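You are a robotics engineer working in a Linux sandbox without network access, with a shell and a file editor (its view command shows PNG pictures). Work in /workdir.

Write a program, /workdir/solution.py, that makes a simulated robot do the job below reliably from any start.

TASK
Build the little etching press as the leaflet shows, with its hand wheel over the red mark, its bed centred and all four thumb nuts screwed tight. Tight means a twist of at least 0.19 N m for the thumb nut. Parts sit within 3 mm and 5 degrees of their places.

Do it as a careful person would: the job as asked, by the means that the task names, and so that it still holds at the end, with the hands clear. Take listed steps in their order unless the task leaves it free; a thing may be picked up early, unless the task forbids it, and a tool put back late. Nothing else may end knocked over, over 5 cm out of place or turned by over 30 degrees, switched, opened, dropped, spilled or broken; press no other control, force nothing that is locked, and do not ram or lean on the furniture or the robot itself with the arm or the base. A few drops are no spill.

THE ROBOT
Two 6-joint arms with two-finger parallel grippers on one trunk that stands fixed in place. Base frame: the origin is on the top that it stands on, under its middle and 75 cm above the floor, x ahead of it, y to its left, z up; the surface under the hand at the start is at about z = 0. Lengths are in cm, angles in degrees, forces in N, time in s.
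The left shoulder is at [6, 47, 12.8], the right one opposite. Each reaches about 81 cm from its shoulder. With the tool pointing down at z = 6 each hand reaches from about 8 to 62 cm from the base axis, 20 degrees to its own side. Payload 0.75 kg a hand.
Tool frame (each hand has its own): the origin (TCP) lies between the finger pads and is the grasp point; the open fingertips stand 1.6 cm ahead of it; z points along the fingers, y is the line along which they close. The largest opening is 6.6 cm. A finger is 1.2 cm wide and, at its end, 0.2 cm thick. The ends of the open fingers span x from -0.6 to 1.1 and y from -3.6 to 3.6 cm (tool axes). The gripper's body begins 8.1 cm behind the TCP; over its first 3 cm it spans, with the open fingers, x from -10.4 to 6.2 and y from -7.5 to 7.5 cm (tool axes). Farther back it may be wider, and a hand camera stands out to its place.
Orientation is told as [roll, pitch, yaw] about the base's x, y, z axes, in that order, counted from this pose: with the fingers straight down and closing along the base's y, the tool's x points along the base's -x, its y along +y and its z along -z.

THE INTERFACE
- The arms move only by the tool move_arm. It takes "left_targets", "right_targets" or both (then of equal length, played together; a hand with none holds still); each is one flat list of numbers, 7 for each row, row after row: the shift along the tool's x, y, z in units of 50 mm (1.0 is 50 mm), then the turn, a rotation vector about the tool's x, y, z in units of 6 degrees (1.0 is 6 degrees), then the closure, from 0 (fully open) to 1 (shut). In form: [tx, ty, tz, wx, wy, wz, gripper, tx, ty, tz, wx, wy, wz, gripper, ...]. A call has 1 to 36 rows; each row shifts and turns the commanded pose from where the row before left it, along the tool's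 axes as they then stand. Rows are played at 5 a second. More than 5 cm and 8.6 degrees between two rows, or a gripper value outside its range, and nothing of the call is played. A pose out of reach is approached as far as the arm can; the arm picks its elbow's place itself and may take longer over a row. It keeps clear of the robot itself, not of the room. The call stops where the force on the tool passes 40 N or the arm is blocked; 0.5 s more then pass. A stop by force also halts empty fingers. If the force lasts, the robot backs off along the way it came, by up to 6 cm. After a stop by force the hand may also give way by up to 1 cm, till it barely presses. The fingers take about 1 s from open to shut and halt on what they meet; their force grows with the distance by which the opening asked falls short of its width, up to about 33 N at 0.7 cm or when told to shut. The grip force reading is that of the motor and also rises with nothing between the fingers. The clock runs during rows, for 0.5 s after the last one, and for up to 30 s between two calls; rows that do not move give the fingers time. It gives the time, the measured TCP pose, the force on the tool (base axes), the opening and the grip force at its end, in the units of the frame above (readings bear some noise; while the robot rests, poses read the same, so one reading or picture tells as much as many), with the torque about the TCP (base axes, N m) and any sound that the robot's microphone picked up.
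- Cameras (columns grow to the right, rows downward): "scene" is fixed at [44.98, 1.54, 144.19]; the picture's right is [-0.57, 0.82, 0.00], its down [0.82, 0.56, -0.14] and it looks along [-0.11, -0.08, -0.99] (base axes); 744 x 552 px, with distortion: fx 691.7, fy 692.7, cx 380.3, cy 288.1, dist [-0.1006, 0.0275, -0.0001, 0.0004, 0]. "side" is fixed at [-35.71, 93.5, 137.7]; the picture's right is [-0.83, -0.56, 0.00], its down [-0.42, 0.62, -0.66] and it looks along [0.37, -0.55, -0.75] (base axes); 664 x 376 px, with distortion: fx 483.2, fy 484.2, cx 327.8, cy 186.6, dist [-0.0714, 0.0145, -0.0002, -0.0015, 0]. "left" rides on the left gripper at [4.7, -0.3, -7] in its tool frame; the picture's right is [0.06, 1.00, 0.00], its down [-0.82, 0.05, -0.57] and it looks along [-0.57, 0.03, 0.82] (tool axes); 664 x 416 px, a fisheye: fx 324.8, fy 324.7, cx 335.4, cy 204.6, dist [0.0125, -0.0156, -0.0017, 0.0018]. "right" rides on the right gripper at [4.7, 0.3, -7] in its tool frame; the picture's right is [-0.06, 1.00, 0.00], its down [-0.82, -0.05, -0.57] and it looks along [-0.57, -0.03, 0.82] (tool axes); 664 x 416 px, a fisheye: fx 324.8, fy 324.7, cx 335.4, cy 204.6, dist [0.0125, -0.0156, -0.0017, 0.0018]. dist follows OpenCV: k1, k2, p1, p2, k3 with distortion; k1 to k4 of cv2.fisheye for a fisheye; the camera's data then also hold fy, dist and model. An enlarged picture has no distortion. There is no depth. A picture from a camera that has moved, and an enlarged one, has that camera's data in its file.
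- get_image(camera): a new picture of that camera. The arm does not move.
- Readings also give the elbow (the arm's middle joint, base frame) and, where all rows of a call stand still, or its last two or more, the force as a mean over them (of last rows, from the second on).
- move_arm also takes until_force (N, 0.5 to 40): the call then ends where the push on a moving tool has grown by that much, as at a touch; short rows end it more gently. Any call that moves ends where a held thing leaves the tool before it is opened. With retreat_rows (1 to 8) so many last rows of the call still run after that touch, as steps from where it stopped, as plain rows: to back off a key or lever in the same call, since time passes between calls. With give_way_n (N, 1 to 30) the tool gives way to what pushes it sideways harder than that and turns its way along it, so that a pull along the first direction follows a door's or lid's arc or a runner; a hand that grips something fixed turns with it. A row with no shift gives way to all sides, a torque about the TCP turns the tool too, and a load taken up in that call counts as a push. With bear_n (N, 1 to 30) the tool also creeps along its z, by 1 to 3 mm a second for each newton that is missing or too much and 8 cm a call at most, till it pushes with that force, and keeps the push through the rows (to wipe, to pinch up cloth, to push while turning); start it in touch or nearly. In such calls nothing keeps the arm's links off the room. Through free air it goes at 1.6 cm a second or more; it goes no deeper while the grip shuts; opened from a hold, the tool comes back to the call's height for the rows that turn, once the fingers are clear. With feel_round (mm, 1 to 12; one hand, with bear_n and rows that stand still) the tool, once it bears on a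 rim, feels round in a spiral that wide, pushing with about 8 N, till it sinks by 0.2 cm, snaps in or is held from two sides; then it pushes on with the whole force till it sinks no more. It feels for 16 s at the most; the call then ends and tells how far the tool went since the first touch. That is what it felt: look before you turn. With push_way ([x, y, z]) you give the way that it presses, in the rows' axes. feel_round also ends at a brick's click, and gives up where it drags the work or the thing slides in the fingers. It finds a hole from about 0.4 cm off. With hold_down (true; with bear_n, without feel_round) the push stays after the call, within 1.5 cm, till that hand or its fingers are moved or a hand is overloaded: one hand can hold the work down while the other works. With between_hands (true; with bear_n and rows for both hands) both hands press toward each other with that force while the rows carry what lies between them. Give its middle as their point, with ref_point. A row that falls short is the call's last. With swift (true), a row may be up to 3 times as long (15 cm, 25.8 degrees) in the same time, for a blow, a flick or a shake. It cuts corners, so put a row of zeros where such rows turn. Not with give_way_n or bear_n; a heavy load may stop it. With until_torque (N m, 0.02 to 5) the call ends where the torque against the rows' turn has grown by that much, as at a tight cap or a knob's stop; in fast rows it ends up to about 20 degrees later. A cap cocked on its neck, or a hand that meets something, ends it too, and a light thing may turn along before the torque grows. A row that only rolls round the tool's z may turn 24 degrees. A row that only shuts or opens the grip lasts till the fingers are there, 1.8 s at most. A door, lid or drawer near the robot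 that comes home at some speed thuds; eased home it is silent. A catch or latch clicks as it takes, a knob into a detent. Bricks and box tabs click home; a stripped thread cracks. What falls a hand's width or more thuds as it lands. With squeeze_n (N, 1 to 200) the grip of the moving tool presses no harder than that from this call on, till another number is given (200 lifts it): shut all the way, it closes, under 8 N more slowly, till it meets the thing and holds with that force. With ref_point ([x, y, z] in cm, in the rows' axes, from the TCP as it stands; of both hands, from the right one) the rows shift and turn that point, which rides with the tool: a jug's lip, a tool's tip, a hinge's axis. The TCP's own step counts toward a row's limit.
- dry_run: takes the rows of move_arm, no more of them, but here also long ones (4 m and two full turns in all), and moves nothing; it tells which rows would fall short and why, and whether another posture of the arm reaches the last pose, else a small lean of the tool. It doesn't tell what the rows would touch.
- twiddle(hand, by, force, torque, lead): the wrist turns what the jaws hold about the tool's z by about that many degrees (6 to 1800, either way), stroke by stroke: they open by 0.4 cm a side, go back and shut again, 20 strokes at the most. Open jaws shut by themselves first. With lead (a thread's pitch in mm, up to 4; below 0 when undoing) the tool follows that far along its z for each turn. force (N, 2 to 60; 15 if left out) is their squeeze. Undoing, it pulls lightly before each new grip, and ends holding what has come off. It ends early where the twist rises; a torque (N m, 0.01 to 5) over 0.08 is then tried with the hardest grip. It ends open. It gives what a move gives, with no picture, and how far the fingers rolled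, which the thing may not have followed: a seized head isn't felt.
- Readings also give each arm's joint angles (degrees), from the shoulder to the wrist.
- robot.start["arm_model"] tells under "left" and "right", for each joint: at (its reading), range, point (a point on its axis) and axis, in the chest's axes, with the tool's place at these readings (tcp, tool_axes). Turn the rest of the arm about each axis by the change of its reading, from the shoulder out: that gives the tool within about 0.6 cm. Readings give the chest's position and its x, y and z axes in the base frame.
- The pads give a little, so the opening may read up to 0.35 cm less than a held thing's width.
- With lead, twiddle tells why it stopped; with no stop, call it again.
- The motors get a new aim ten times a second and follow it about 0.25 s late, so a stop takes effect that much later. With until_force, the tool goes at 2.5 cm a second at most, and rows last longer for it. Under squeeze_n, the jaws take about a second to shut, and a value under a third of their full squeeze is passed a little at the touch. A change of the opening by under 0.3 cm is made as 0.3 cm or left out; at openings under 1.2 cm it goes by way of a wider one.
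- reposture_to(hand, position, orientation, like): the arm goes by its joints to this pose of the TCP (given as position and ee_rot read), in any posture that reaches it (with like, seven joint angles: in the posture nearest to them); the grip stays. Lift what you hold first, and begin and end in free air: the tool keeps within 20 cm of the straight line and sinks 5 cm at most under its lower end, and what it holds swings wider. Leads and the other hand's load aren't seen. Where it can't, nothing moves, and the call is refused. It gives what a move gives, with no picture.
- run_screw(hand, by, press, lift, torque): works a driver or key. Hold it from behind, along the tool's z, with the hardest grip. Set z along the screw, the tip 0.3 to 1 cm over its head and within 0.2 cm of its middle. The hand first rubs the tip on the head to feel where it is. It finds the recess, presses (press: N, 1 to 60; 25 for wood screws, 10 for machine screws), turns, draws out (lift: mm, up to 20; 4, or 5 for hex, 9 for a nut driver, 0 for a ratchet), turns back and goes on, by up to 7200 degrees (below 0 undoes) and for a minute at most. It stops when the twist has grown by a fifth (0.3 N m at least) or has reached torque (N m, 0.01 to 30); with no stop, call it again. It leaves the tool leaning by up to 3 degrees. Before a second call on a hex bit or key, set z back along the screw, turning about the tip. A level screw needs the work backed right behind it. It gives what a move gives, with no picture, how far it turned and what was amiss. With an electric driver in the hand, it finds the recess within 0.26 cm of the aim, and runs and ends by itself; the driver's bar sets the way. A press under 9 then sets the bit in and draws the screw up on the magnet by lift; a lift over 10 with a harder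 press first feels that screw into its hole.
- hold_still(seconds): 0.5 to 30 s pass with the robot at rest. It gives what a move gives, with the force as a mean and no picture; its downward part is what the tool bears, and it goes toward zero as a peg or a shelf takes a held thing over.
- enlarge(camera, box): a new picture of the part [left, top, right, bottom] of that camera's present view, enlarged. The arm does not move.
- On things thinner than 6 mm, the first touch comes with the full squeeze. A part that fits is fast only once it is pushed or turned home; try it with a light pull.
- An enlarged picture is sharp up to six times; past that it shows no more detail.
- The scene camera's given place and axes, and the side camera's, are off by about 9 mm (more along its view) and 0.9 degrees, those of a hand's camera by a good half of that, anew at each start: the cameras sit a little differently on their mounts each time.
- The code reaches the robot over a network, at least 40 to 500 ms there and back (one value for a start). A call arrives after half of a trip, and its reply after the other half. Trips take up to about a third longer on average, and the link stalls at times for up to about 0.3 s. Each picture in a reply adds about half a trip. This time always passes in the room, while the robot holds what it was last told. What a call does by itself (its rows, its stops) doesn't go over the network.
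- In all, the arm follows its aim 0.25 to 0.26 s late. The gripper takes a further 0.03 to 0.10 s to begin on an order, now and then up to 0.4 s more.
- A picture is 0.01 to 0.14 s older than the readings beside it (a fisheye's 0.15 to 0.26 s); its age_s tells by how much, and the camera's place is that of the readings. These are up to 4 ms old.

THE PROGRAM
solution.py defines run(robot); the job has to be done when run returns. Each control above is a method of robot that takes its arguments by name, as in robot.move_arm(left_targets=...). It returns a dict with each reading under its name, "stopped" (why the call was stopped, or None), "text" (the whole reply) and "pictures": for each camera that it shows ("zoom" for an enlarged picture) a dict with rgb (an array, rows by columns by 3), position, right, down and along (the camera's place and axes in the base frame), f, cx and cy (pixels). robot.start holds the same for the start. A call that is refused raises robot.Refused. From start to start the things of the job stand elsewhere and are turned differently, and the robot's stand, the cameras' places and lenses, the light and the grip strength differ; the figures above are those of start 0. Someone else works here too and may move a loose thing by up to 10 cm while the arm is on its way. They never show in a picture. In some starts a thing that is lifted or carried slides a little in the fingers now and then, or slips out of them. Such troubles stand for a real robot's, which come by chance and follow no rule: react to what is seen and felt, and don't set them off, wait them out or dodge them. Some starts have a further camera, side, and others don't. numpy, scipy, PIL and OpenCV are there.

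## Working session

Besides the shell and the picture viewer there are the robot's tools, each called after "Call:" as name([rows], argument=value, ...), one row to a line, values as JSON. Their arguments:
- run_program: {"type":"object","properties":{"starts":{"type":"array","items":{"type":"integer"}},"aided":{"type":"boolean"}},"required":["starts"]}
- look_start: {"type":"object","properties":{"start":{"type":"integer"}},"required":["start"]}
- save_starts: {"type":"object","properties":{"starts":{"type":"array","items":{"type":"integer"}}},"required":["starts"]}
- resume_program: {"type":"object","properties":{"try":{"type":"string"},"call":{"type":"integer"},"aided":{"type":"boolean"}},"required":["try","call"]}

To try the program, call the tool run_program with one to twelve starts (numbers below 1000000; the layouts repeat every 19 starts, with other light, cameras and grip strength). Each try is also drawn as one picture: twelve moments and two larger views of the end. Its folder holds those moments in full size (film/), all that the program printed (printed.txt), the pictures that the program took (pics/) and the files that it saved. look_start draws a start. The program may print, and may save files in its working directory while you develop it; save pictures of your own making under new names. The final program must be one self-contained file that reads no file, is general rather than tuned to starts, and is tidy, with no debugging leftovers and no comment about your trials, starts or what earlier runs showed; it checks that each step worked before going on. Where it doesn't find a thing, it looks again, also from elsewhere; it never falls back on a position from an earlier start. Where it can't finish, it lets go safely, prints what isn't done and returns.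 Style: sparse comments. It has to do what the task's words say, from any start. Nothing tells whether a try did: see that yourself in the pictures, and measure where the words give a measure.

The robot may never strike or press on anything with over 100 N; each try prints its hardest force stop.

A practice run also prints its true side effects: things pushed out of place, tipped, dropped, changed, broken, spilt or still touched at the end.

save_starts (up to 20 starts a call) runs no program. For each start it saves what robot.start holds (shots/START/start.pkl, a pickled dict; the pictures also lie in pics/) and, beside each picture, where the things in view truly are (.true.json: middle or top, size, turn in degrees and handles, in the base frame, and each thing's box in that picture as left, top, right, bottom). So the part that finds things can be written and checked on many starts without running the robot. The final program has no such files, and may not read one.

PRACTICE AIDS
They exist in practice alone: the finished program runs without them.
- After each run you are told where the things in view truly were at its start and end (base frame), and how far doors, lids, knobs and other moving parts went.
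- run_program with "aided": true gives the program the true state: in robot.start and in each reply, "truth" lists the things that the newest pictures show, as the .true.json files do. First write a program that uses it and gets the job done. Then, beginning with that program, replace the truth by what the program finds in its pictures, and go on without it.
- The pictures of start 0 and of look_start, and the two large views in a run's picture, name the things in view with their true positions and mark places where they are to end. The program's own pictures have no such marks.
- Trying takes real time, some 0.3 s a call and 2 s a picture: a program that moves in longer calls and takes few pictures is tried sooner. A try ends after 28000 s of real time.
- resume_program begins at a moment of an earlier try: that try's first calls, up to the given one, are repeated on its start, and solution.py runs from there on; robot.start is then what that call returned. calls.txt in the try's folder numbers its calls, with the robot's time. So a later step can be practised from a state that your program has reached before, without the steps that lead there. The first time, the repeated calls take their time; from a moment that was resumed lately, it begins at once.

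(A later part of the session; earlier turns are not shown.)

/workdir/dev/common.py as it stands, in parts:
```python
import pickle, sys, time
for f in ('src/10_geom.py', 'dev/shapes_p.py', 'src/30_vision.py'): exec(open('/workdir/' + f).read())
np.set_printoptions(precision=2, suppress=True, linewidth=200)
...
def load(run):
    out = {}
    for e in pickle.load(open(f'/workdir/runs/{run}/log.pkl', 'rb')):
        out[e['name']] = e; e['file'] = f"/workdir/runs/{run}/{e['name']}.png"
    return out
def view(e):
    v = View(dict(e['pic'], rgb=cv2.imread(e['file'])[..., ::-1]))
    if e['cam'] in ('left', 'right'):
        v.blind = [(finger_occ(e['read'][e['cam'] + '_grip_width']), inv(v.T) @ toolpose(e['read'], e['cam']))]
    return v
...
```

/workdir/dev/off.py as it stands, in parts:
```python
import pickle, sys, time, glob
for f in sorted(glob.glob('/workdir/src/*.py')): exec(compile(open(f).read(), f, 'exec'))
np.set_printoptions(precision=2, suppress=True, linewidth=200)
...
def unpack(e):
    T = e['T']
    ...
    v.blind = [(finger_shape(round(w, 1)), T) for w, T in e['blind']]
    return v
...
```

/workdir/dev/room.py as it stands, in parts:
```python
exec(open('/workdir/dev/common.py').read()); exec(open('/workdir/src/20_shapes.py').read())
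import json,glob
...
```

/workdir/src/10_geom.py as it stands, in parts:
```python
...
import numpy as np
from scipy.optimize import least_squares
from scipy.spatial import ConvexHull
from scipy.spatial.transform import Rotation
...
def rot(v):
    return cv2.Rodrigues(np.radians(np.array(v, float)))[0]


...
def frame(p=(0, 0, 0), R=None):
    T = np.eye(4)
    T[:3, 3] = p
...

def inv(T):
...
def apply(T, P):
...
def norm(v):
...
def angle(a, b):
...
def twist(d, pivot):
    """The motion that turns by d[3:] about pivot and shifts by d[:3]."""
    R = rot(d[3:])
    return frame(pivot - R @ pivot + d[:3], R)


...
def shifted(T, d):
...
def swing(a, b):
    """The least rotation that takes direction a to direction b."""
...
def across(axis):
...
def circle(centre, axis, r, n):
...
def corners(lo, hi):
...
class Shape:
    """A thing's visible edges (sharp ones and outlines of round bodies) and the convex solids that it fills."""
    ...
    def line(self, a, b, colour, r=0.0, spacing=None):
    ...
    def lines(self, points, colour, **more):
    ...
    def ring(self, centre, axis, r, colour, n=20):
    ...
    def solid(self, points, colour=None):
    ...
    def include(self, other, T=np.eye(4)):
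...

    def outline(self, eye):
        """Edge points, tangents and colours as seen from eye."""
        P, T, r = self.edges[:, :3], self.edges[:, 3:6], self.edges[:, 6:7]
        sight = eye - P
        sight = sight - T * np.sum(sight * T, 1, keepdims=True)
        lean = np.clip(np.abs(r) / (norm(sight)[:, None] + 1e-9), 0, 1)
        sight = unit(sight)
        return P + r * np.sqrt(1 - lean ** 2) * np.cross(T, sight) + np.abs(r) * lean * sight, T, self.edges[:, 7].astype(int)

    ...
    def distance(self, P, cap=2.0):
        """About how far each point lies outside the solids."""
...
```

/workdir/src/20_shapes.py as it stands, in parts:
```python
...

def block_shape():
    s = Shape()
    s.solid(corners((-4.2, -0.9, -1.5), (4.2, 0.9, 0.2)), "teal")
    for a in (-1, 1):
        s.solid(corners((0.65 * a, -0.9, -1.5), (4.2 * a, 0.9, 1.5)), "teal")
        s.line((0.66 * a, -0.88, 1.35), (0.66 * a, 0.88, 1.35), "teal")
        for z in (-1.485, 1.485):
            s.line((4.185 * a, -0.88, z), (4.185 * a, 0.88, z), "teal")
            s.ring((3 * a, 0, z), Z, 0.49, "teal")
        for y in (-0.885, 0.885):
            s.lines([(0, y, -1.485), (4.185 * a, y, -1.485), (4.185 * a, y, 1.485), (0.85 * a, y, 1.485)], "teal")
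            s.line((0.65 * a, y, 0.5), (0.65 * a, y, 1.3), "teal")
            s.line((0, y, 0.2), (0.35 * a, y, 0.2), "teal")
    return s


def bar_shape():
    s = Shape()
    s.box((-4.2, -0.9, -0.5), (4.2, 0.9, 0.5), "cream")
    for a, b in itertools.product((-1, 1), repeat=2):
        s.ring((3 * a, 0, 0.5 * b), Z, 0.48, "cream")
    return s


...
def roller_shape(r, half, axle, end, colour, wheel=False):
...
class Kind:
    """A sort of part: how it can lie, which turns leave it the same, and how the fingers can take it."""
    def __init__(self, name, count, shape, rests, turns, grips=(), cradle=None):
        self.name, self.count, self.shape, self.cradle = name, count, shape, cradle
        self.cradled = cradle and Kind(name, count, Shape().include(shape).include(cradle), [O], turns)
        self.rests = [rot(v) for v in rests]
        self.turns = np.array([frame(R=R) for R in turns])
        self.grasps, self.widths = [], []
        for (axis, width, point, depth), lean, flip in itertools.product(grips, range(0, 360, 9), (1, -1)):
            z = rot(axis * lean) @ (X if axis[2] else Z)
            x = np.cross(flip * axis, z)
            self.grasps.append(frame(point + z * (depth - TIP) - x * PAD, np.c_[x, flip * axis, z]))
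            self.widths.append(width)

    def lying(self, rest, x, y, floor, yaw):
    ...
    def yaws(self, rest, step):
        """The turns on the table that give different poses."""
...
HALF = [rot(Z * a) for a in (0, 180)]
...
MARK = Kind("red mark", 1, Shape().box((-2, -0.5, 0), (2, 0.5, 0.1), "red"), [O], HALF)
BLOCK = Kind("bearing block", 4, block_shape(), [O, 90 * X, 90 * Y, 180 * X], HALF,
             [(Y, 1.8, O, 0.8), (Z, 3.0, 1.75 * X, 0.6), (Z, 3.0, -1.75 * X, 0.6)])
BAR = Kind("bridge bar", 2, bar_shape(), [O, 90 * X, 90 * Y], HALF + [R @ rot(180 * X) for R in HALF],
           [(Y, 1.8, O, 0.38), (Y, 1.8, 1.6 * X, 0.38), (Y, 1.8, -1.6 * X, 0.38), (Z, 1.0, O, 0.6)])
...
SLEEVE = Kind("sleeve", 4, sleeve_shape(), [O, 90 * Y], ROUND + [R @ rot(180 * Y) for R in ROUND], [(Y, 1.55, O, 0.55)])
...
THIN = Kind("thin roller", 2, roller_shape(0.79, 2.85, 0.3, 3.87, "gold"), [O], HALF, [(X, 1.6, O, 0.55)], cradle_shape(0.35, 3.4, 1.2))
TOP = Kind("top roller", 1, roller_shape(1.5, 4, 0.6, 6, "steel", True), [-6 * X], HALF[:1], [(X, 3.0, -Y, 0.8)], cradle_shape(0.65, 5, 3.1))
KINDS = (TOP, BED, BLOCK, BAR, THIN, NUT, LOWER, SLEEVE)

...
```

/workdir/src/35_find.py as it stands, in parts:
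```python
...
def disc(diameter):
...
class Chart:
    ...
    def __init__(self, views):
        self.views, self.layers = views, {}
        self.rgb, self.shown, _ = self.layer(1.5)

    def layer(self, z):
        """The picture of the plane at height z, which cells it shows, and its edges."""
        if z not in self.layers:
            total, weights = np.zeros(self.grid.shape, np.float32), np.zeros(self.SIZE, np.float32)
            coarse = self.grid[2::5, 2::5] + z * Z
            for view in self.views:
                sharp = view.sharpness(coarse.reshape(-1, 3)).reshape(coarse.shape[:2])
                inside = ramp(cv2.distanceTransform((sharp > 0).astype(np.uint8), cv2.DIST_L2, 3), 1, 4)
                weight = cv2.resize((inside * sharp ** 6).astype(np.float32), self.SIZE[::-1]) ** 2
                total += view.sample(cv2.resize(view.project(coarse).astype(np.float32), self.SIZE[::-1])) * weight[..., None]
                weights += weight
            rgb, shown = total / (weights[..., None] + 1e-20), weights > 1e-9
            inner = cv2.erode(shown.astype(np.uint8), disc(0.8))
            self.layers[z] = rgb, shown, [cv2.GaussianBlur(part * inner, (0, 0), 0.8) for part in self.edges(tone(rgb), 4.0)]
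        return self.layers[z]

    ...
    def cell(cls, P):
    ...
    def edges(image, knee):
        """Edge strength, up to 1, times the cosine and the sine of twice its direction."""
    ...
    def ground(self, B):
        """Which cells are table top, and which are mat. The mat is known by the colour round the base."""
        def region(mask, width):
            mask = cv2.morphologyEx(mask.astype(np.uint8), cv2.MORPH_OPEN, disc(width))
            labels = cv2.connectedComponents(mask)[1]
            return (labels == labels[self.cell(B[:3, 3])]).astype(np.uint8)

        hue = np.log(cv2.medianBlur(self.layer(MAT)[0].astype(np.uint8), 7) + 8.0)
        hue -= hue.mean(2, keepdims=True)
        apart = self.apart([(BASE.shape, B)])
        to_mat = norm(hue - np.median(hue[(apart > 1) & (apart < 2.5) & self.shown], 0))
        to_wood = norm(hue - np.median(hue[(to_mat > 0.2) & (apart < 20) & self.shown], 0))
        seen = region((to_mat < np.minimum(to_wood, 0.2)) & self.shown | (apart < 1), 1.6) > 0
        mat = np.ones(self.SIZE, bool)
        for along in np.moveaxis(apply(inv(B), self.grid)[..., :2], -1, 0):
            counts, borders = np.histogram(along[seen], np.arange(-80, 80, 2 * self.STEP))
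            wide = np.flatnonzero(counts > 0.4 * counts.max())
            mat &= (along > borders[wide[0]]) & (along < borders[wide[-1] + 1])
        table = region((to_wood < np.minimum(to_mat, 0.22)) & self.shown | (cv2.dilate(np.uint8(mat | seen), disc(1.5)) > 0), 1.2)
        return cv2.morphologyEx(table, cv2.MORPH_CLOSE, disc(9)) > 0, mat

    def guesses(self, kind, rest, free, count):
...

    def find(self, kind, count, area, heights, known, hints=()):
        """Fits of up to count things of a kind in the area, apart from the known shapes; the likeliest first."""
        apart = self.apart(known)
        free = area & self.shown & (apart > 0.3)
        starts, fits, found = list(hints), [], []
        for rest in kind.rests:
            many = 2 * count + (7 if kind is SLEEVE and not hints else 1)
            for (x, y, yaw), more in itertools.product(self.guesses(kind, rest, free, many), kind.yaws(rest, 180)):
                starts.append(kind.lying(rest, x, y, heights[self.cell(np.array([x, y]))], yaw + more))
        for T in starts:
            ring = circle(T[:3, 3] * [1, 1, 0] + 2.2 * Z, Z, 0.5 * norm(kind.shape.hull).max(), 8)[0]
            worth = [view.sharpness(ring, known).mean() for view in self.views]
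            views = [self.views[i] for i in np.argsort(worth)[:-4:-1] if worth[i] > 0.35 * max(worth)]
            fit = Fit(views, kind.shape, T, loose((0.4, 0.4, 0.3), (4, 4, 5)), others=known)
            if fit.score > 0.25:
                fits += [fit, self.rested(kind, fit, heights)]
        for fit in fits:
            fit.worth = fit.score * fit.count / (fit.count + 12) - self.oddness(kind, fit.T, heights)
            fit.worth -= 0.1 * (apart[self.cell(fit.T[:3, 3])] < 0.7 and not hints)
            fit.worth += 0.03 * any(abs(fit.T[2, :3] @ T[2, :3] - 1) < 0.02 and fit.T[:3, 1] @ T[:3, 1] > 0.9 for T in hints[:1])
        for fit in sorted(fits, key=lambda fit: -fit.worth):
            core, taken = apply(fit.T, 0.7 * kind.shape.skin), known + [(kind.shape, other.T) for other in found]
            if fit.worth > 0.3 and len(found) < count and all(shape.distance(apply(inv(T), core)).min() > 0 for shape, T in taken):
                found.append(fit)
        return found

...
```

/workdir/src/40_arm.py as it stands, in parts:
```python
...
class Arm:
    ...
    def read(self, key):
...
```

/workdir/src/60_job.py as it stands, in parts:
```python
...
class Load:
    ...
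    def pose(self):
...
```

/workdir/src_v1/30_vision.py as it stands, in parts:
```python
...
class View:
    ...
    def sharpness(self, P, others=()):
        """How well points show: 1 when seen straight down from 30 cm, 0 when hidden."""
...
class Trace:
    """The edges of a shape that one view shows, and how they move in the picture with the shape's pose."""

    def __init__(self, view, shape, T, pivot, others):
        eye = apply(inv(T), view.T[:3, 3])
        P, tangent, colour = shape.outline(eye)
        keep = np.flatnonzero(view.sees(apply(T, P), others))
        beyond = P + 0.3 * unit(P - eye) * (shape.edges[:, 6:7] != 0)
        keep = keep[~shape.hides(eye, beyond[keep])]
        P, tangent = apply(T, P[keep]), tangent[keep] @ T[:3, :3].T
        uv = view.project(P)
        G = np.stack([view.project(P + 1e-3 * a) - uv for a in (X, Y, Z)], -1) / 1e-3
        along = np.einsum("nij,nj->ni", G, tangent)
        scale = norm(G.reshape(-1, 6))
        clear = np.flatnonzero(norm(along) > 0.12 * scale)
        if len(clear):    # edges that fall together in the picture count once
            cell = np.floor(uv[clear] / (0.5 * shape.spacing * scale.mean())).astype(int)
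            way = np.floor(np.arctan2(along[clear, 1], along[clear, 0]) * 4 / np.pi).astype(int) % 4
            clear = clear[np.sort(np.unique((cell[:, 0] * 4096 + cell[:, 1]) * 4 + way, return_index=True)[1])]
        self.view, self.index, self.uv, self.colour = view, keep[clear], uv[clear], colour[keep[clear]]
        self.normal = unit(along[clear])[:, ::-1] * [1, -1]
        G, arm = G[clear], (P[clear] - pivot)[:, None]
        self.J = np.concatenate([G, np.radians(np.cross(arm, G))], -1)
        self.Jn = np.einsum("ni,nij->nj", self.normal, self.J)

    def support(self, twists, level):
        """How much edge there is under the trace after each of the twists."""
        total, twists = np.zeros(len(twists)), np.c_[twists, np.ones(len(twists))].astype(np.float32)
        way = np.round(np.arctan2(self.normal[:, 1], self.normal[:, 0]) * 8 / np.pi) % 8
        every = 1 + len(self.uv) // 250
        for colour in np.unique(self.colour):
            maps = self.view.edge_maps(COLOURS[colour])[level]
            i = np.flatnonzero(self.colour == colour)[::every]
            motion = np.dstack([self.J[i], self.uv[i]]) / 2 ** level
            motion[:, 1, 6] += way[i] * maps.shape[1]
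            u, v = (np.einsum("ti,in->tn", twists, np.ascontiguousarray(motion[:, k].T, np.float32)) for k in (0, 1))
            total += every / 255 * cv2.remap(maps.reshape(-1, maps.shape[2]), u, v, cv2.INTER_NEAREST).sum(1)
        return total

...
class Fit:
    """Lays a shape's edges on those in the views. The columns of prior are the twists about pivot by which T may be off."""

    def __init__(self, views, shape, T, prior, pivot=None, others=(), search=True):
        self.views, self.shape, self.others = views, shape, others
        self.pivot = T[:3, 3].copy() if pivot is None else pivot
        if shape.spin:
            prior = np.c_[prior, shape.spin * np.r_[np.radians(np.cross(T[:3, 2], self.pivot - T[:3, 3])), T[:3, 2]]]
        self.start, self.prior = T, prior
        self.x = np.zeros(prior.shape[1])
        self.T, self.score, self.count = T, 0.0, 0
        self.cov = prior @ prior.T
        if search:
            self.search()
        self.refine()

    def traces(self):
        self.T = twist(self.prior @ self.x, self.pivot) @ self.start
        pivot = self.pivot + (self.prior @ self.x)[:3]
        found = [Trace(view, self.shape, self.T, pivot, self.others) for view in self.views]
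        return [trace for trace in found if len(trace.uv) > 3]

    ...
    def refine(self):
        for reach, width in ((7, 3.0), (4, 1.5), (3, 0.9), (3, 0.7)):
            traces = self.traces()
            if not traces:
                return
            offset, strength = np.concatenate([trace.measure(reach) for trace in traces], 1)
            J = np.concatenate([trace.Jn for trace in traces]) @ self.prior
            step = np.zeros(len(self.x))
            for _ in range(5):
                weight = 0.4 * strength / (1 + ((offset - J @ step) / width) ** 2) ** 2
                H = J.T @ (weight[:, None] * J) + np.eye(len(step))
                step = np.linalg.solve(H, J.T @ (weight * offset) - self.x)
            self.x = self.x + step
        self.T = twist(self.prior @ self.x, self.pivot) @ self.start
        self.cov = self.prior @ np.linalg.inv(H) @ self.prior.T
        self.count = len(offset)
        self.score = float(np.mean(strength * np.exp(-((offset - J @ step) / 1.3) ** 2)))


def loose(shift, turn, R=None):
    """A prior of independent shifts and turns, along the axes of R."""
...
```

View /workdir/pics/m.png

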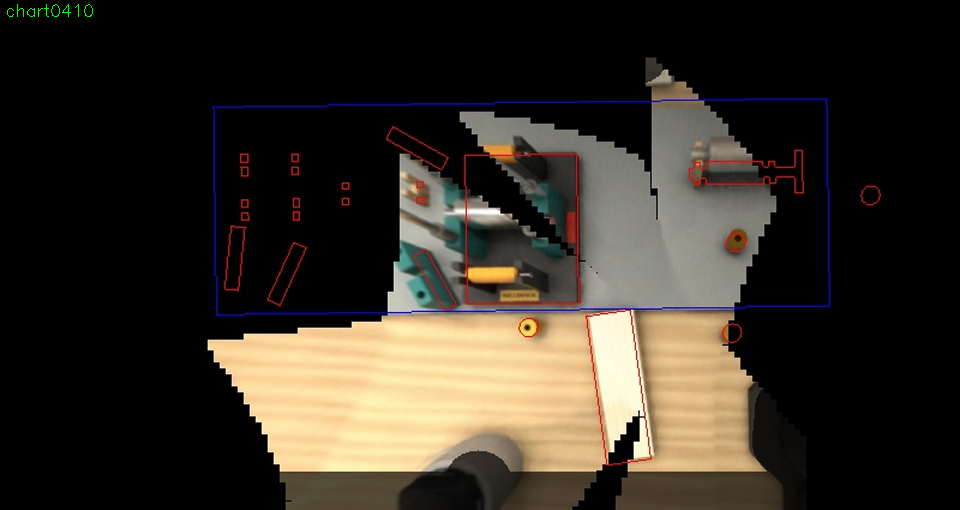

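```bash
cd /workdir && cp -r src src_v2 && python3 - <<'E'
import re
def sub(file, old, new, n=1):
    s = open(file).read(); assert s.count(old) >= 1, (file, old); assert n != 1 or s.count(old) == 1, (file, old, s.count(old)); open(file, 'w').write(s.replace(old, new))
g, sh, v, f = 'src/10_geom.py', 'src/20_shapes.py', 'src/30_vision.py', 'src/35_find.py'
sub(g, "from scipy.optimize import least_squares\n", "from scipy.linalg import block_diag\nfrom scipy.optimize import least_squares, linprog\n")
sub(g, '''    """The motion that turns by d[3:] about pivot and shifts by d[:3]."""
    R = rot(d[3:])''', '''    """The motion that turns by d[3:6] about pivot and shifts by d[:3]."""
    R = rot(d[3:6])''')
sub(g, '''    def outline(self, eye):
        """Edge points, tangents and colours as seen from eye."""
        P, T, r = self.edges[:, :3], self.edges[:, 3:6], self.edges[:, 6:7]''', '''    def outline(self, eye, swell):
        """Edge points, tangents and colours as seen from eye, with the round bodies thicker by the share swell."""
        P, T, r = self.edges[:, :3], self.edges[:, 3:6], self.edges[:, 6:7] * (1 + swell)''')
sub(v, '''how they move in the picture with the shape's pose."""

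    def __init__(self, view, shape, T, pivot, others):
        eye = apply(inv(T), view.T[:3, 3])
        P, tangent, colour = shape.outline(eye)''', '''how they move in the picture with the shape's pose and swell."""

    def __init__(self, view, shape, T, pivot, others, swell=0.0):
        eye = apply(inv(T), view.T[:3, 3])
        P, tangent, colour = shape.outline(eye, swell)''')
sub(v, '''        G, arm = G[clear], (P[clear] - pivot)[:, None]
        self.J = np.concatenate([G, np.radians(np.cross(arm, G))], -1)''', '''        G, arm, spoke = G[clear], P[clear] - pivot, P[clear] - apply(T, shape.edges[self.index, :3])
        self.J = np.concatenate([G, np.radians(np.cross(arm[:, None], G)), G @ spoke[..., None]], -1)''')
sub(v, "motion[:, 1, 6] += way", "motion[:, 1, -1] += way")
sub(v, '''The columns of prior are the twists about pivot by which T may be off."""
''', '''The columns of prior are the twists about pivot by which T may be off."""

    SWELL = 0.04    # round bodies look thicker or thinner by their facets and by what they mirror
''')
sub(v, '''        self.start, self.prior = T, prior
        self.x = np.zeros(prior.shape[1])''', '''        self.start, self.prior = T, block_diag(prior, self.SWELL)
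        self.x = np.zeros(self.prior.shape[1])''')
sub(v, '''        self.T = twist(self.prior @ self.x, self.pivot) @ self.start
        pivot = self.pivot + (self.prior @ self.x)[:3]
        found = [Trace(view, self.shape, self.T, pivot, self.others) for view in self.views]''', '''        d = self.prior @ self.x
        self.T = twist(d, self.pivot) @ self.start
        found = [Trace(view, self.shape, self.T, self.pivot + d[:3], self.others, d[6]) for view in self.views]''')
sub(v, "self.cov = self.prior @ np.linalg.inv(H) @ self.prior.T", "self.cov = self.prior[:6] @ np.linalg.inv(H) @ self.prior[:6].T")
sub(sh, '''def block_shape():
    s = Shape()
    s.solid(corners((-4.2, -0.9, -1.5), (4.2, 0.9, 0.2)), "teal")
    for a in (-1, 1):
        s.solid(corners((0.65 * a, -0.9, -1.5), (4.2 * a, 0.9, 1.5)), "teal")
        s.line((0.66 * a, -0.88, 1.35), (0.66 * a, 0.88, 1.35), "teal")
        for z in (-1.485, 1.485):
            s.line((4.185 * a, -0.88, z), (4.185 * a, 0.88, z), "teal")
            s.ring((3 * a, 0, z), Z, 0.49, "teal")
        for y in (-0.885, 0.885):
            s.lines([(0, y, -1.485), (4.185 * a, y, -1.485), (4.185 * a, y, 1.485), (0.85 * a, y, 1.485)], "teal")
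            s.line((0.65 * a, y, 0.5), (0.65 * a, y, 1.3), "teal")
            s.line((0, y, 0.2), (0.35 * a, y, 0.2), "teal")
    return s
''', '''def notch_shape():
    """A bearing block with only the edges of its notch."""
    s = Shape()
    s.solid(corners((-4.2, -0.9, -1.5), (4.2, 0.9, 0.2)), "teal")
    for a in (-1, 1):
        s.solid(corners((0.65 * a, -0.9, -1.5), (4.2 * a, 0.9, 1.5)), "teal")
        s.line((0.66 * a, -0.88, 1.35), (0.66 * a, 0.88, 1.35), "teal")
        for y in (-0.885, 0.885):
            s.line((0.65 * a, y, 0.5), (0.65 * a, y, 1.3), "teal")
            s.line((0, y, 0.2), (0.35 * a, y, 0.2), "teal")
    return s


def block_shape():
    s = notch_shape()
    for a in (-1, 1):
        for z in (-1.485, 1.485):
            s.line((4.185 * a, -0.88, z), (4.185 * a, 0.88, z), "teal")
            s.ring((3 * a, 0, z), Z, 0.49, "teal")
        for y in (-0.885, 0.885):
            s.lines([(0, y, -1.485), (4.185 * a, y, -1.485), (4.185 * a, y, 1.485), (0.85 * a, y, 1.485)], "teal")
    return s
''')
E
cat > /tmp/a.py <<'E'
exec(open('/workdir/dev/off.py').read())
N=notch_shape()
out=[]
for f in sorted(glob.glob('/workdir/runs/017*/v*_refind.pkl')+glob.glob('/workdir/runs/017*/v*_inspect.pkl')):
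    d=pickle.load(open(f,'rb')); fs=[x for x in d['fits'] if x['kind']=='bearing block' and x['score']>.5]
    if not fs: continue
    views=[unpack(v) for v in d['views']]; T=fs[0]['T']
    if T[2,2]<-.5: T=T@frame(R=rot(180*X))
    a,b=[Fit(views,N,P,loose(.02,.2),search=False) for P in (T,T@frame(R=rot(180*X)))]
    out.append((a.count*(a.score-.3)-b.count*(b.score-.3),f[19:-4],f't{angle(T[:3,2],Z):.0f} up {a.score:.2f} n{a.count} down {b.score:.2f} n{b.count}'))
for o in sorted(out)[:22]: print(f'{o[0]:.1f}',*o[1:])
print(len(out), np.median([o[0] for o in out]))
E
python3 /tmp/a.py
```

```text
-2.1 tart4/v0122_inspect t1 up 0.15 n14 down 0.00 n0
-1.8 tart13/v0148_inspect t1 up 0.20 n18 down 0.00 n0
-1.6 tart6/v0138_inspect t1 up 0.20 n16 down 0.00 n0
-0.9 tart1/v0141_inspect t0 up 0.24 n17 down 0.00 n0
-0.6 tart1/v0166_inspect t0 up 0.26 n16 down 0.00 n0
-0.5 tart4/v0148_inspect t1 up 0.27 n16 down 0.00 n0
-0.1 tart13/v0501_inspect t1 up 0.30 n20 down 0.00 n0
-0.1 tart17/v0149_inspect t1 up 0.30 n14 down 0.00 n0
0.0 tart2/v0501_inspect t90 up 0.00 n0 down 0.00 n0
0.5 tart2/v0173_inspect t1 up 0.33 n16 down 0.00 n0
0.6 tart2/v0469_inspect t1 up 0.33 n16 down 0.00 n0
1.1 tart13/v0474_inspect t1 up 0.35 n21 down 0.00 n0
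1.1 tart9/v0144_inspect t0 up 0.36 n19 down 0.00 n0
1.4 tart17/v0222_inspect t0 up 0.35 n27 down 0.00 n0
1.7 tart13/v0118_inspect t0 up 0.38 n20 down 0.00 n0
1.9 tart6/v0163_inspect t1 up 0.40 n18 down 0.00 n0
2.0 tart9/v0118_inspect t0 up 0.40 n20 down 0.00 n0
2.4 tart2/v0489_refind t9 up 0.41 n22 down 0.00 n0
3.4 tart17/v0127_inspect t0 up 0.55 n14 down 0.00 n0
3.6 tart13/v0106_refind t0 up 0.63 n30 down 0.82 n12
4.5 tart1/v0119_inspect t0 up 0.62 n14 down 0.00 n0
4.6 tart2/v0202_inspect t0 up 0.59 n16 down 0.00 n0
61 7.426924422254749
```

```bash
cd /workdir && cat > /tmp/a.py <<'E'
exec(open('/workdir/dev/off.py').read())
N=notch_shape()
out=[]
for f in sorted(glob.glob('/workdir/runs/01[17]*/v*_refind.pkl')):
    d=pickle.load(open(f,'rb')); fs=[x for x in d['fits'] if x['kind']=='bearing block' and x['score']>.5]
    if not fs: continue
    views=[unpack(v) for v in d['views']]; T=fs[0]['T']
    if T[2,2]<-.5: T=T@frame(R=rot(180*X))
    M=Shape().include(N); M.edges=M.edges[np.abs(M.edges[:,2]-1.35)<.01]; 
    M2=Shape().include(N); M2.edges=M.edges.copy(); M2.edges[:,0]*=2.5; M2.edges[:,2]=1.5
    a,b,c,e=[Fit(views,S,P,loose(.02,.2),search=False) for S,P in ((N,T),(N,T@frame(R=rot(180*X))),(M,T),(M2,T))]
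    print(f[16:-11].replace('_start',''),f't{angle(T[:3,2],Z):.0f} up {a.score:.2f}/{a.count} dn {b.score:.2f}/{b.count} top {c.score:.2f} null {e.score:.2f}', end=' | ')
E
python3 /tmp/a.py
```

```text
10/v0075 t1 up 0.59/54 dn 0.80/12 top 0.52 null 0.01 | 10/v0099 t0 up 0.64/55 dn 0.00/0 top 0.59 null 0.01 | 113/v0076 t1 up 0.63/48 dn 0.91/5 top 0.69 null 0.01 | 113/v0099 t0 up 0.75/37 dn 0.00/0 top 0.76 null 0.01 | 117/v0074 t2 up 0.73/39 dn 0.00/0 top 0.72 null 0.03 | 117/v0093 t1 up 0.70/51 dn 0.00/0 top 0.66 null 0.04 | 117/v0116 t10 up 0.64/51 dn 0.00/0 top 0.55 null 0.02 | 13/v0074 t2 up 0.63/38 dn 0.47/12 top 0.65 null 0.02 | 13/v0092 t1 up 0.72/38 dn 0.00/0 top 0.66 null 0.01 | 13/v0114 t2 up 0.47/39 dn 0.51/14 top 0.40 null 0.03 | 13/v0499 t2 up 0.49/37 dn 0.44/13 top 0.48 null 0.02 | 13/v0519 t1 up 0.75/39 dn 0.00/0 top 0.70 null 0.01 | 13/v0549 t1 up 0.60/36 dn 0.00/0 top 0.61 null 0.01 | 13/v0579 t9 up 0.54/26 dn 0.00/0 top 0.38 null 0.01 | 13/v0583 t9 up 0.58/39 dn 0.64/12 top 0.67 null 0.02 | 70/v0106 t0 up 0.69/48 dn 0.00/0 top 0.66 null 0.02 | 70/v0134 t0 up 0.62/49 dn 0.69/6 top 0.57 null 0.01 | 71/v0104 t0 up 0.62/34 dn 0.00/0 top 0.65 null 0.01 | 71/v0130 t0 up 0.70/34 dn 0.00/0 top 0.67 null 0.02 | 71/v0156 t7 up 0.72/51 dn 0.00/0 top 0.72 null 0.01 | 713/v0106 t0 up 0.63/30 dn 0.82/12 top 0.46 null 0.01 | 713/v0137 t0 up 0.75/39 dn 0.00/0 top 0.68 null 0.01 | 713/v0441 t0 up 0.69/37 dn 0.00/0 top 0.67 null 0.01 | 713/v0463 t0 up 0.64/38 dn 0.76/14 top 0.41 null 0.01 | 713/v0490 t1 up 0.52/37 dn 0.00/0 top 0.35 null 0.01 | 717/v0116 t1 up 0.77/37 dn 0.00/0 top 0.68 null 0.03 | 717/v0138 t0 up 0.68/52 dn 0.00/0 top 0.64 null 0.04 | 717/v0169 t9 up 0.67/49 dn 0.00/0 top 0.65 null 0.02 | 717/v0211 t0 up 0.71/37 dn 0.00/0 top 0.60 null 0.03 | 72/v0118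 t0 up 0.66/38 dn 0.00/0 top 0.69 null 0.01 | 72/v0141 t0 up 0.70/37 dn 0.00/0 top 0.51 null 0.01 | 72/v0163 t0 up 0.67/39 dn 0.00/0 top 0.54 null 0.01 | 72/v0191 t0 up 0.73/37 dn 0.00/0 top 0.69 null 0.01 | 72/v0435 t0 up 0.53/35 dn 0.00/0 top 0.35 null 0.00 | 72/v0457 t1 up 0.73/38 dn 0.00/0 top 0.66 null 0.01 | 72/v0484 t10 up 0.65/37 dn 0.00/0 top 0.51 null 0.01 | 72/v0489 t9 up 0.41/22 dn 0.00/0 top 0.15 null 0.01 | 72/v0513 t89 up 0.82/12 dn 0.34/37 top 0.00 null 0.00 | 72/v0519 t91 up 0.60/36 dn 0.23/12 top 0.89 null 0.01 | 74/v0106 t0 up 0.59/26 dn 0.00/0 top 0.41 null 0.03 | 74/v0137 t0 up 0.67/47 dn 0.00/0 top 0.73 null 0.04 | 76/v0106 t0 up 0.72/36 dn 0.00/0 top 0.67 null 0.01 | 76/v0127 t1 up 0.81/40 dn 0.80/14 top 0.79 null 0.00 | 76/v0153 t0 up 0.74/37 dn 0.00/0 top 0.83 null 0.02 | 79/v0107 t1 up 0.74/33 dn 0.76/14 top 0.71 null 0.02 | 79/v0134 t0 up 0.76/39 dn 0.00/0 top 0.70 null 0.02 | 
```

```bash
cd /workdir && cat > dev/ed.py <<'E'
def sub(file, old, new):
    file = [f for f in __import__('glob').glob('/workdir/src/*.py') + __import__('glob').glob('/workdir/dev/*.py') if f.split('/')[-1].startswith(file)][0]
    s = open(file).read(); assert s.count(old) == 1, (file, old[:80], s.count(old)); open(file, 'w').write(s.replace(old, new))
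def cut(file, start, end, new):
    file = [f for f in __import__('glob').glob('/workdir/src/*.py') + __import__('glob').glob('/workdir/dev/*.py') if f.split('/')[-1].startswith(file)][0]
    s = open(file).read(); assert s.count(start) == 1, (file, start, s.count(start)); i = s.index(start); j = s.index(end, i) if end else len(s); open(file, 'w').write(s[:i] + new + s[j:])
E
python3 - <<'E'
exec(open('/workdir/dev/ed.py').read())
cut('20', 'def notch_shape', 'def bar_shape', '''def notch_shape():
    """A bearing block with no edges but the two across its top."""
    s = Shape()
    s.solid(corners((-4.2, -0.9, -1.5), (4.2, 0.9, 0.2)), "teal")
    for a in (-1, 1):
        s.solid(corners((0.65 * a, -0.9, -1.5), (4.2 * a, 0.9, 1.5)), "teal")
        s.line((0.66 * a, -0.88, 1.35), (0.66 * a, 0.88, 1.35), "teal")
    return s


def block_shape():
    s = notch_shape()
    for a in (-1, 1):
        for z in (-1.485, 1.485):
            s.line((4.185 * a, -0.88, z), (4.185 * a, 0.88, z), "teal")
            s.ring((3 * a, 0, z), Z, 0.49, "teal")
        for y in (-0.885, 0.885):
            s.lines([(0, y, -1.485), (4.185 * a, y, -1.485), (4.185 * a, y, 1.485), (0.85 * a, y, 1.485)], "teal")
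            s.line((0.65 * a, y, 0.5), (0.65 * a, y, 1.3), "teal")
            s.line((0, y, 0.2), (0.35 * a, y, 0.2), "teal")
    return s


''')
sub('20', 'block_shape(), [O, 90 * X, 90 * Y, 180 * X], HALF', 'block_shape(), [O, 90 * X, 90 * Y], HALF')
sub('20', 'KINDS = (TOP,', 'NOTCH = notch_shape()\nKINDS = (TOP,')
sub('20', '''        self.cradled = cradle and''', '''        self.small = norm(shape.hull).max() < 2
        self.cradled = cradle and''')
sub('35', '''        self.rgb, self.shown, _ = self.layer(1.5)
''', '''        self.rgb, sharpness, _ = self.layer(1.5)
        self.shown, self.clear = sharpness > 0.18, sharpness > 0.4
''')
sub('35', '''"""The picture of the plane at height z, which cells it shows, and its edges."""''', '''"""The picture of the plane at height z, how well it shows each cell, and its edges."""''')
sub('35', '''            rgb, shown = total / (weights[..., None] + 1e-20), weights > 1e-9
            inner = cv2.erode(shown.astype(np.uint8), disc(0.8))
            self.layers[z] = rgb, shown, [''', '''            rgb, sharp = total / (weights[..., None] + 1e-20), weights ** (1 / 12)
            inner = cv2.erode(np.uint8(sharp > 0.18), disc(0.8))
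            self.layers[z] = rgb, sharp, [''')
sub('35', '''        return cv2.morphologyEx(table, cv2.MORPH_CLOSE, disc(9)) > 0, mat
''', '''        return binary_fill_holes(cv2.morphologyEx(table, cv2.MORPH_CLOSE, disc(4.5))), mat
''')
sub('10', "from scipy.optimize import", "from scipy.ndimage import binary_fill_holes\nfrom scipy.optimize import")
cut('35', '    def find(self', None, '''    def find(self, kind, count, area, heights, known, hint=None):
        """Fits of up to count things of a kind in the area, apart from the known shapes; the likeliest first."""
        apart = self.apart(known)
        free = area & self.shown & (apart > 0.3)
        many = 2 * count + (7 if kind is SLEEVE and hint is None else 1)
        guesses = [(rest, x, y, yaw + more) for rest in kind.rests for x, y, yaw in self.guesses(kind, rest, free, many)
                   for more in kind.yaws(rest, 180)]
        if kind.small:    # its outline tells little of how it lies
            spots = np.array([guess[1:3] for guess in guesses] + ([] if hint is None else [hint[:2, 3]]))
            guesses = [(rest, *spot, yaw) for i, spot in enumerate(spots) if (norm(spots[:i] - spot) > 0.7).all()
                       for rest in kind.rests for yaw in kind.yaws(rest, 45)]
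        starts = [kind.lying(rest, x, y, heights[self.cell(np.array([x, y]))], yaw) for rest, x, y, yaw in guesses]
        fits, found = [], []
        for T in starts + ([] if hint is None else [hint]):
            ring = circle(T[:3, 3] * [1, 1, 0] + 2.2 * Z, Z, 0.5 * norm(kind.shape.hull).max(), 8)[0]
            worth = [view.sharpness(ring, known).mean() for view in self.views]
            views = [self.views[i] for i in np.argsort(worth)[:-4:-1] if worth[i] > 0.35 * max(worth)]
            fit = Fit(views, kind.shape, T, loose((0.4, 0.4, 0.3), (4, 4, 14 if kind.small else 5)), others=known)
            if fit.score > 0.25:
                fits += [fit, self.rested(kind, fit, heights)]
        for fit in fits:
            fit.worth = fit.score * fit.count / (fit.count + 12) - self.oddness(kind, fit.T, heights)
            if hint is None:
                fit.worth -= 0.1 * (apart[self.cell(fit.T[:3, 3])] < 0.7)
            else:
                fit.worth += 0.03 * (fit.T[2, :3] @ hint[2, :3] > 0.98 and fit.T[:3, 1] @ hint[:3, 1] > 0.9)
        for fit in sorted(fits, key=lambda fit: -fit.worth):
            core, taken = apply(fit.T, 0.7 * kind.shape.skin), known + [(kind.shape, other.T) for other in found]
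            if fit.worth > 0.3 and len(found) < count and all(shape.distance(apply(inv(T), core)).min() > 0 for shape, T in taken):
                found.append(fit)
                fit.T = shifted(fit.T, max(0, -self.margins(kind, fit.T, heights)[1] - 0.2) * Z)
                if kind is BLOCK and abs(fit.T[2, 2]) > 0.7:
                    up, down = sorted((fit.T, fit.T @ frame(R=rot(180 * X))), key=lambda T: -T[2, 2])
                    fit.T = up if Fit(fit.views, NOTCH, up, loose(0.03, 0.2), search=False).score > 0.1 else down
        return found

    def margins(self, kind, T, heights):
        """How far a thing is above the ground, at the least and at the most, where a step in it is not known exactly."""
        P = apply(T, kind.shape.skin)
        floors = heights[self.cell(P[:, None] + circle(O, Z, 0.4, 4)[0])]
        return (P[:, 2] - floors.max(1)).min(), (P[:, 2] - floors.min(1)).min()

    def oddness(self, kind, T, heights):
        """How unlikely a pose is for a thing at rest."""
        least, most = self.margins(kind, T, heights)
        skew = kind.small * min(np.abs(angle(T[:3, 2], Z) - [0, 90, 180])) / 10
        tall = kind in (BLOCK, BAR) and abs(T[2, 0]) > 0.7
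        return np.clip(0.25 * (max(least, -most) - 0.1), 0, 0.12) + 0.02 * (T[2, 2] < 0.9) + min(0.04 * skew, 0.08) + 0.08 * tall

    def rested(self, kind, fit, heights):
        """The nearest fit in which the thing lies on the ground."""
        up = fit.T[2, :3]
        level = np.sign(up) * (np.abs(up) == np.abs(up).max())
        if kind.small and abs(up[2]) < 0.7:
            level = up * [1, 1, 0]
        if kind.cradle:
            level = Z
        T = frame(fit.T[:3, 3], swing(fit.T[:3, :3] @ level, Z) @ fit.T[:3, :3])
        P, sides = apply(T, kind.shape.skin), np.array(across(Z) if not kind.cradle else T[:3, :2].T)
        limits = [(None, None)] + [(-slope, slope) for slope in (0.3 * (not kind.cradle), 0.3)]
        if kind.small or not kind.grasps:
            limits[1:] = [(0, 0)] * 2
        floors = heights[self.cell(T[:3, 3] if kind.small else P)]
        rise, *slopes = linprog(X, -np.c_[np.ones(len(P)), (P - T[:3, 3]) @ sides.T], P[:, 2] - floors, bounds=limits).x
        eye = fit.views[0].T[:3, 3]
        T = frame(T[:3, 3] + rise * (eye - T[:3, 3]) / (eye[2] - T[2, 3]), swing(Z, Z - slopes @ sides) @ T[:3, :3])
        give = 1 + 3 * (norm(slopes) > 0.01)
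        return Fit(fit.views, kind.shape, T, loose((0.1, 0.1, 0.04 * give), (0.2 * give, 0.2 * give, 2)), others=fit.others)
''')
sub('20', '''TOP = Kind("top roller", 1, roller_shape(1.5, 4, 0.6, 6, "steel", True), [-6 * X], HALF[:1]''', '''TOP = Kind("top roller", 1, roller_shape(1.5, 4, 0.6, 6, "steel", True), [-6 * X], HALF[:1]''')
E
grep -n "cradled" src/20_shapes.py
```

```text
133:        self.cradled = cradle and Kind(name, count, Shape().include(shape).include(cradle), [O], turns)
174:    def __init__(self, kind, T, cradled=False):
175:        self.kind, self.shape, self.T, self.cradled, self.seated = kind, kind.shape, T, cradled, False
```

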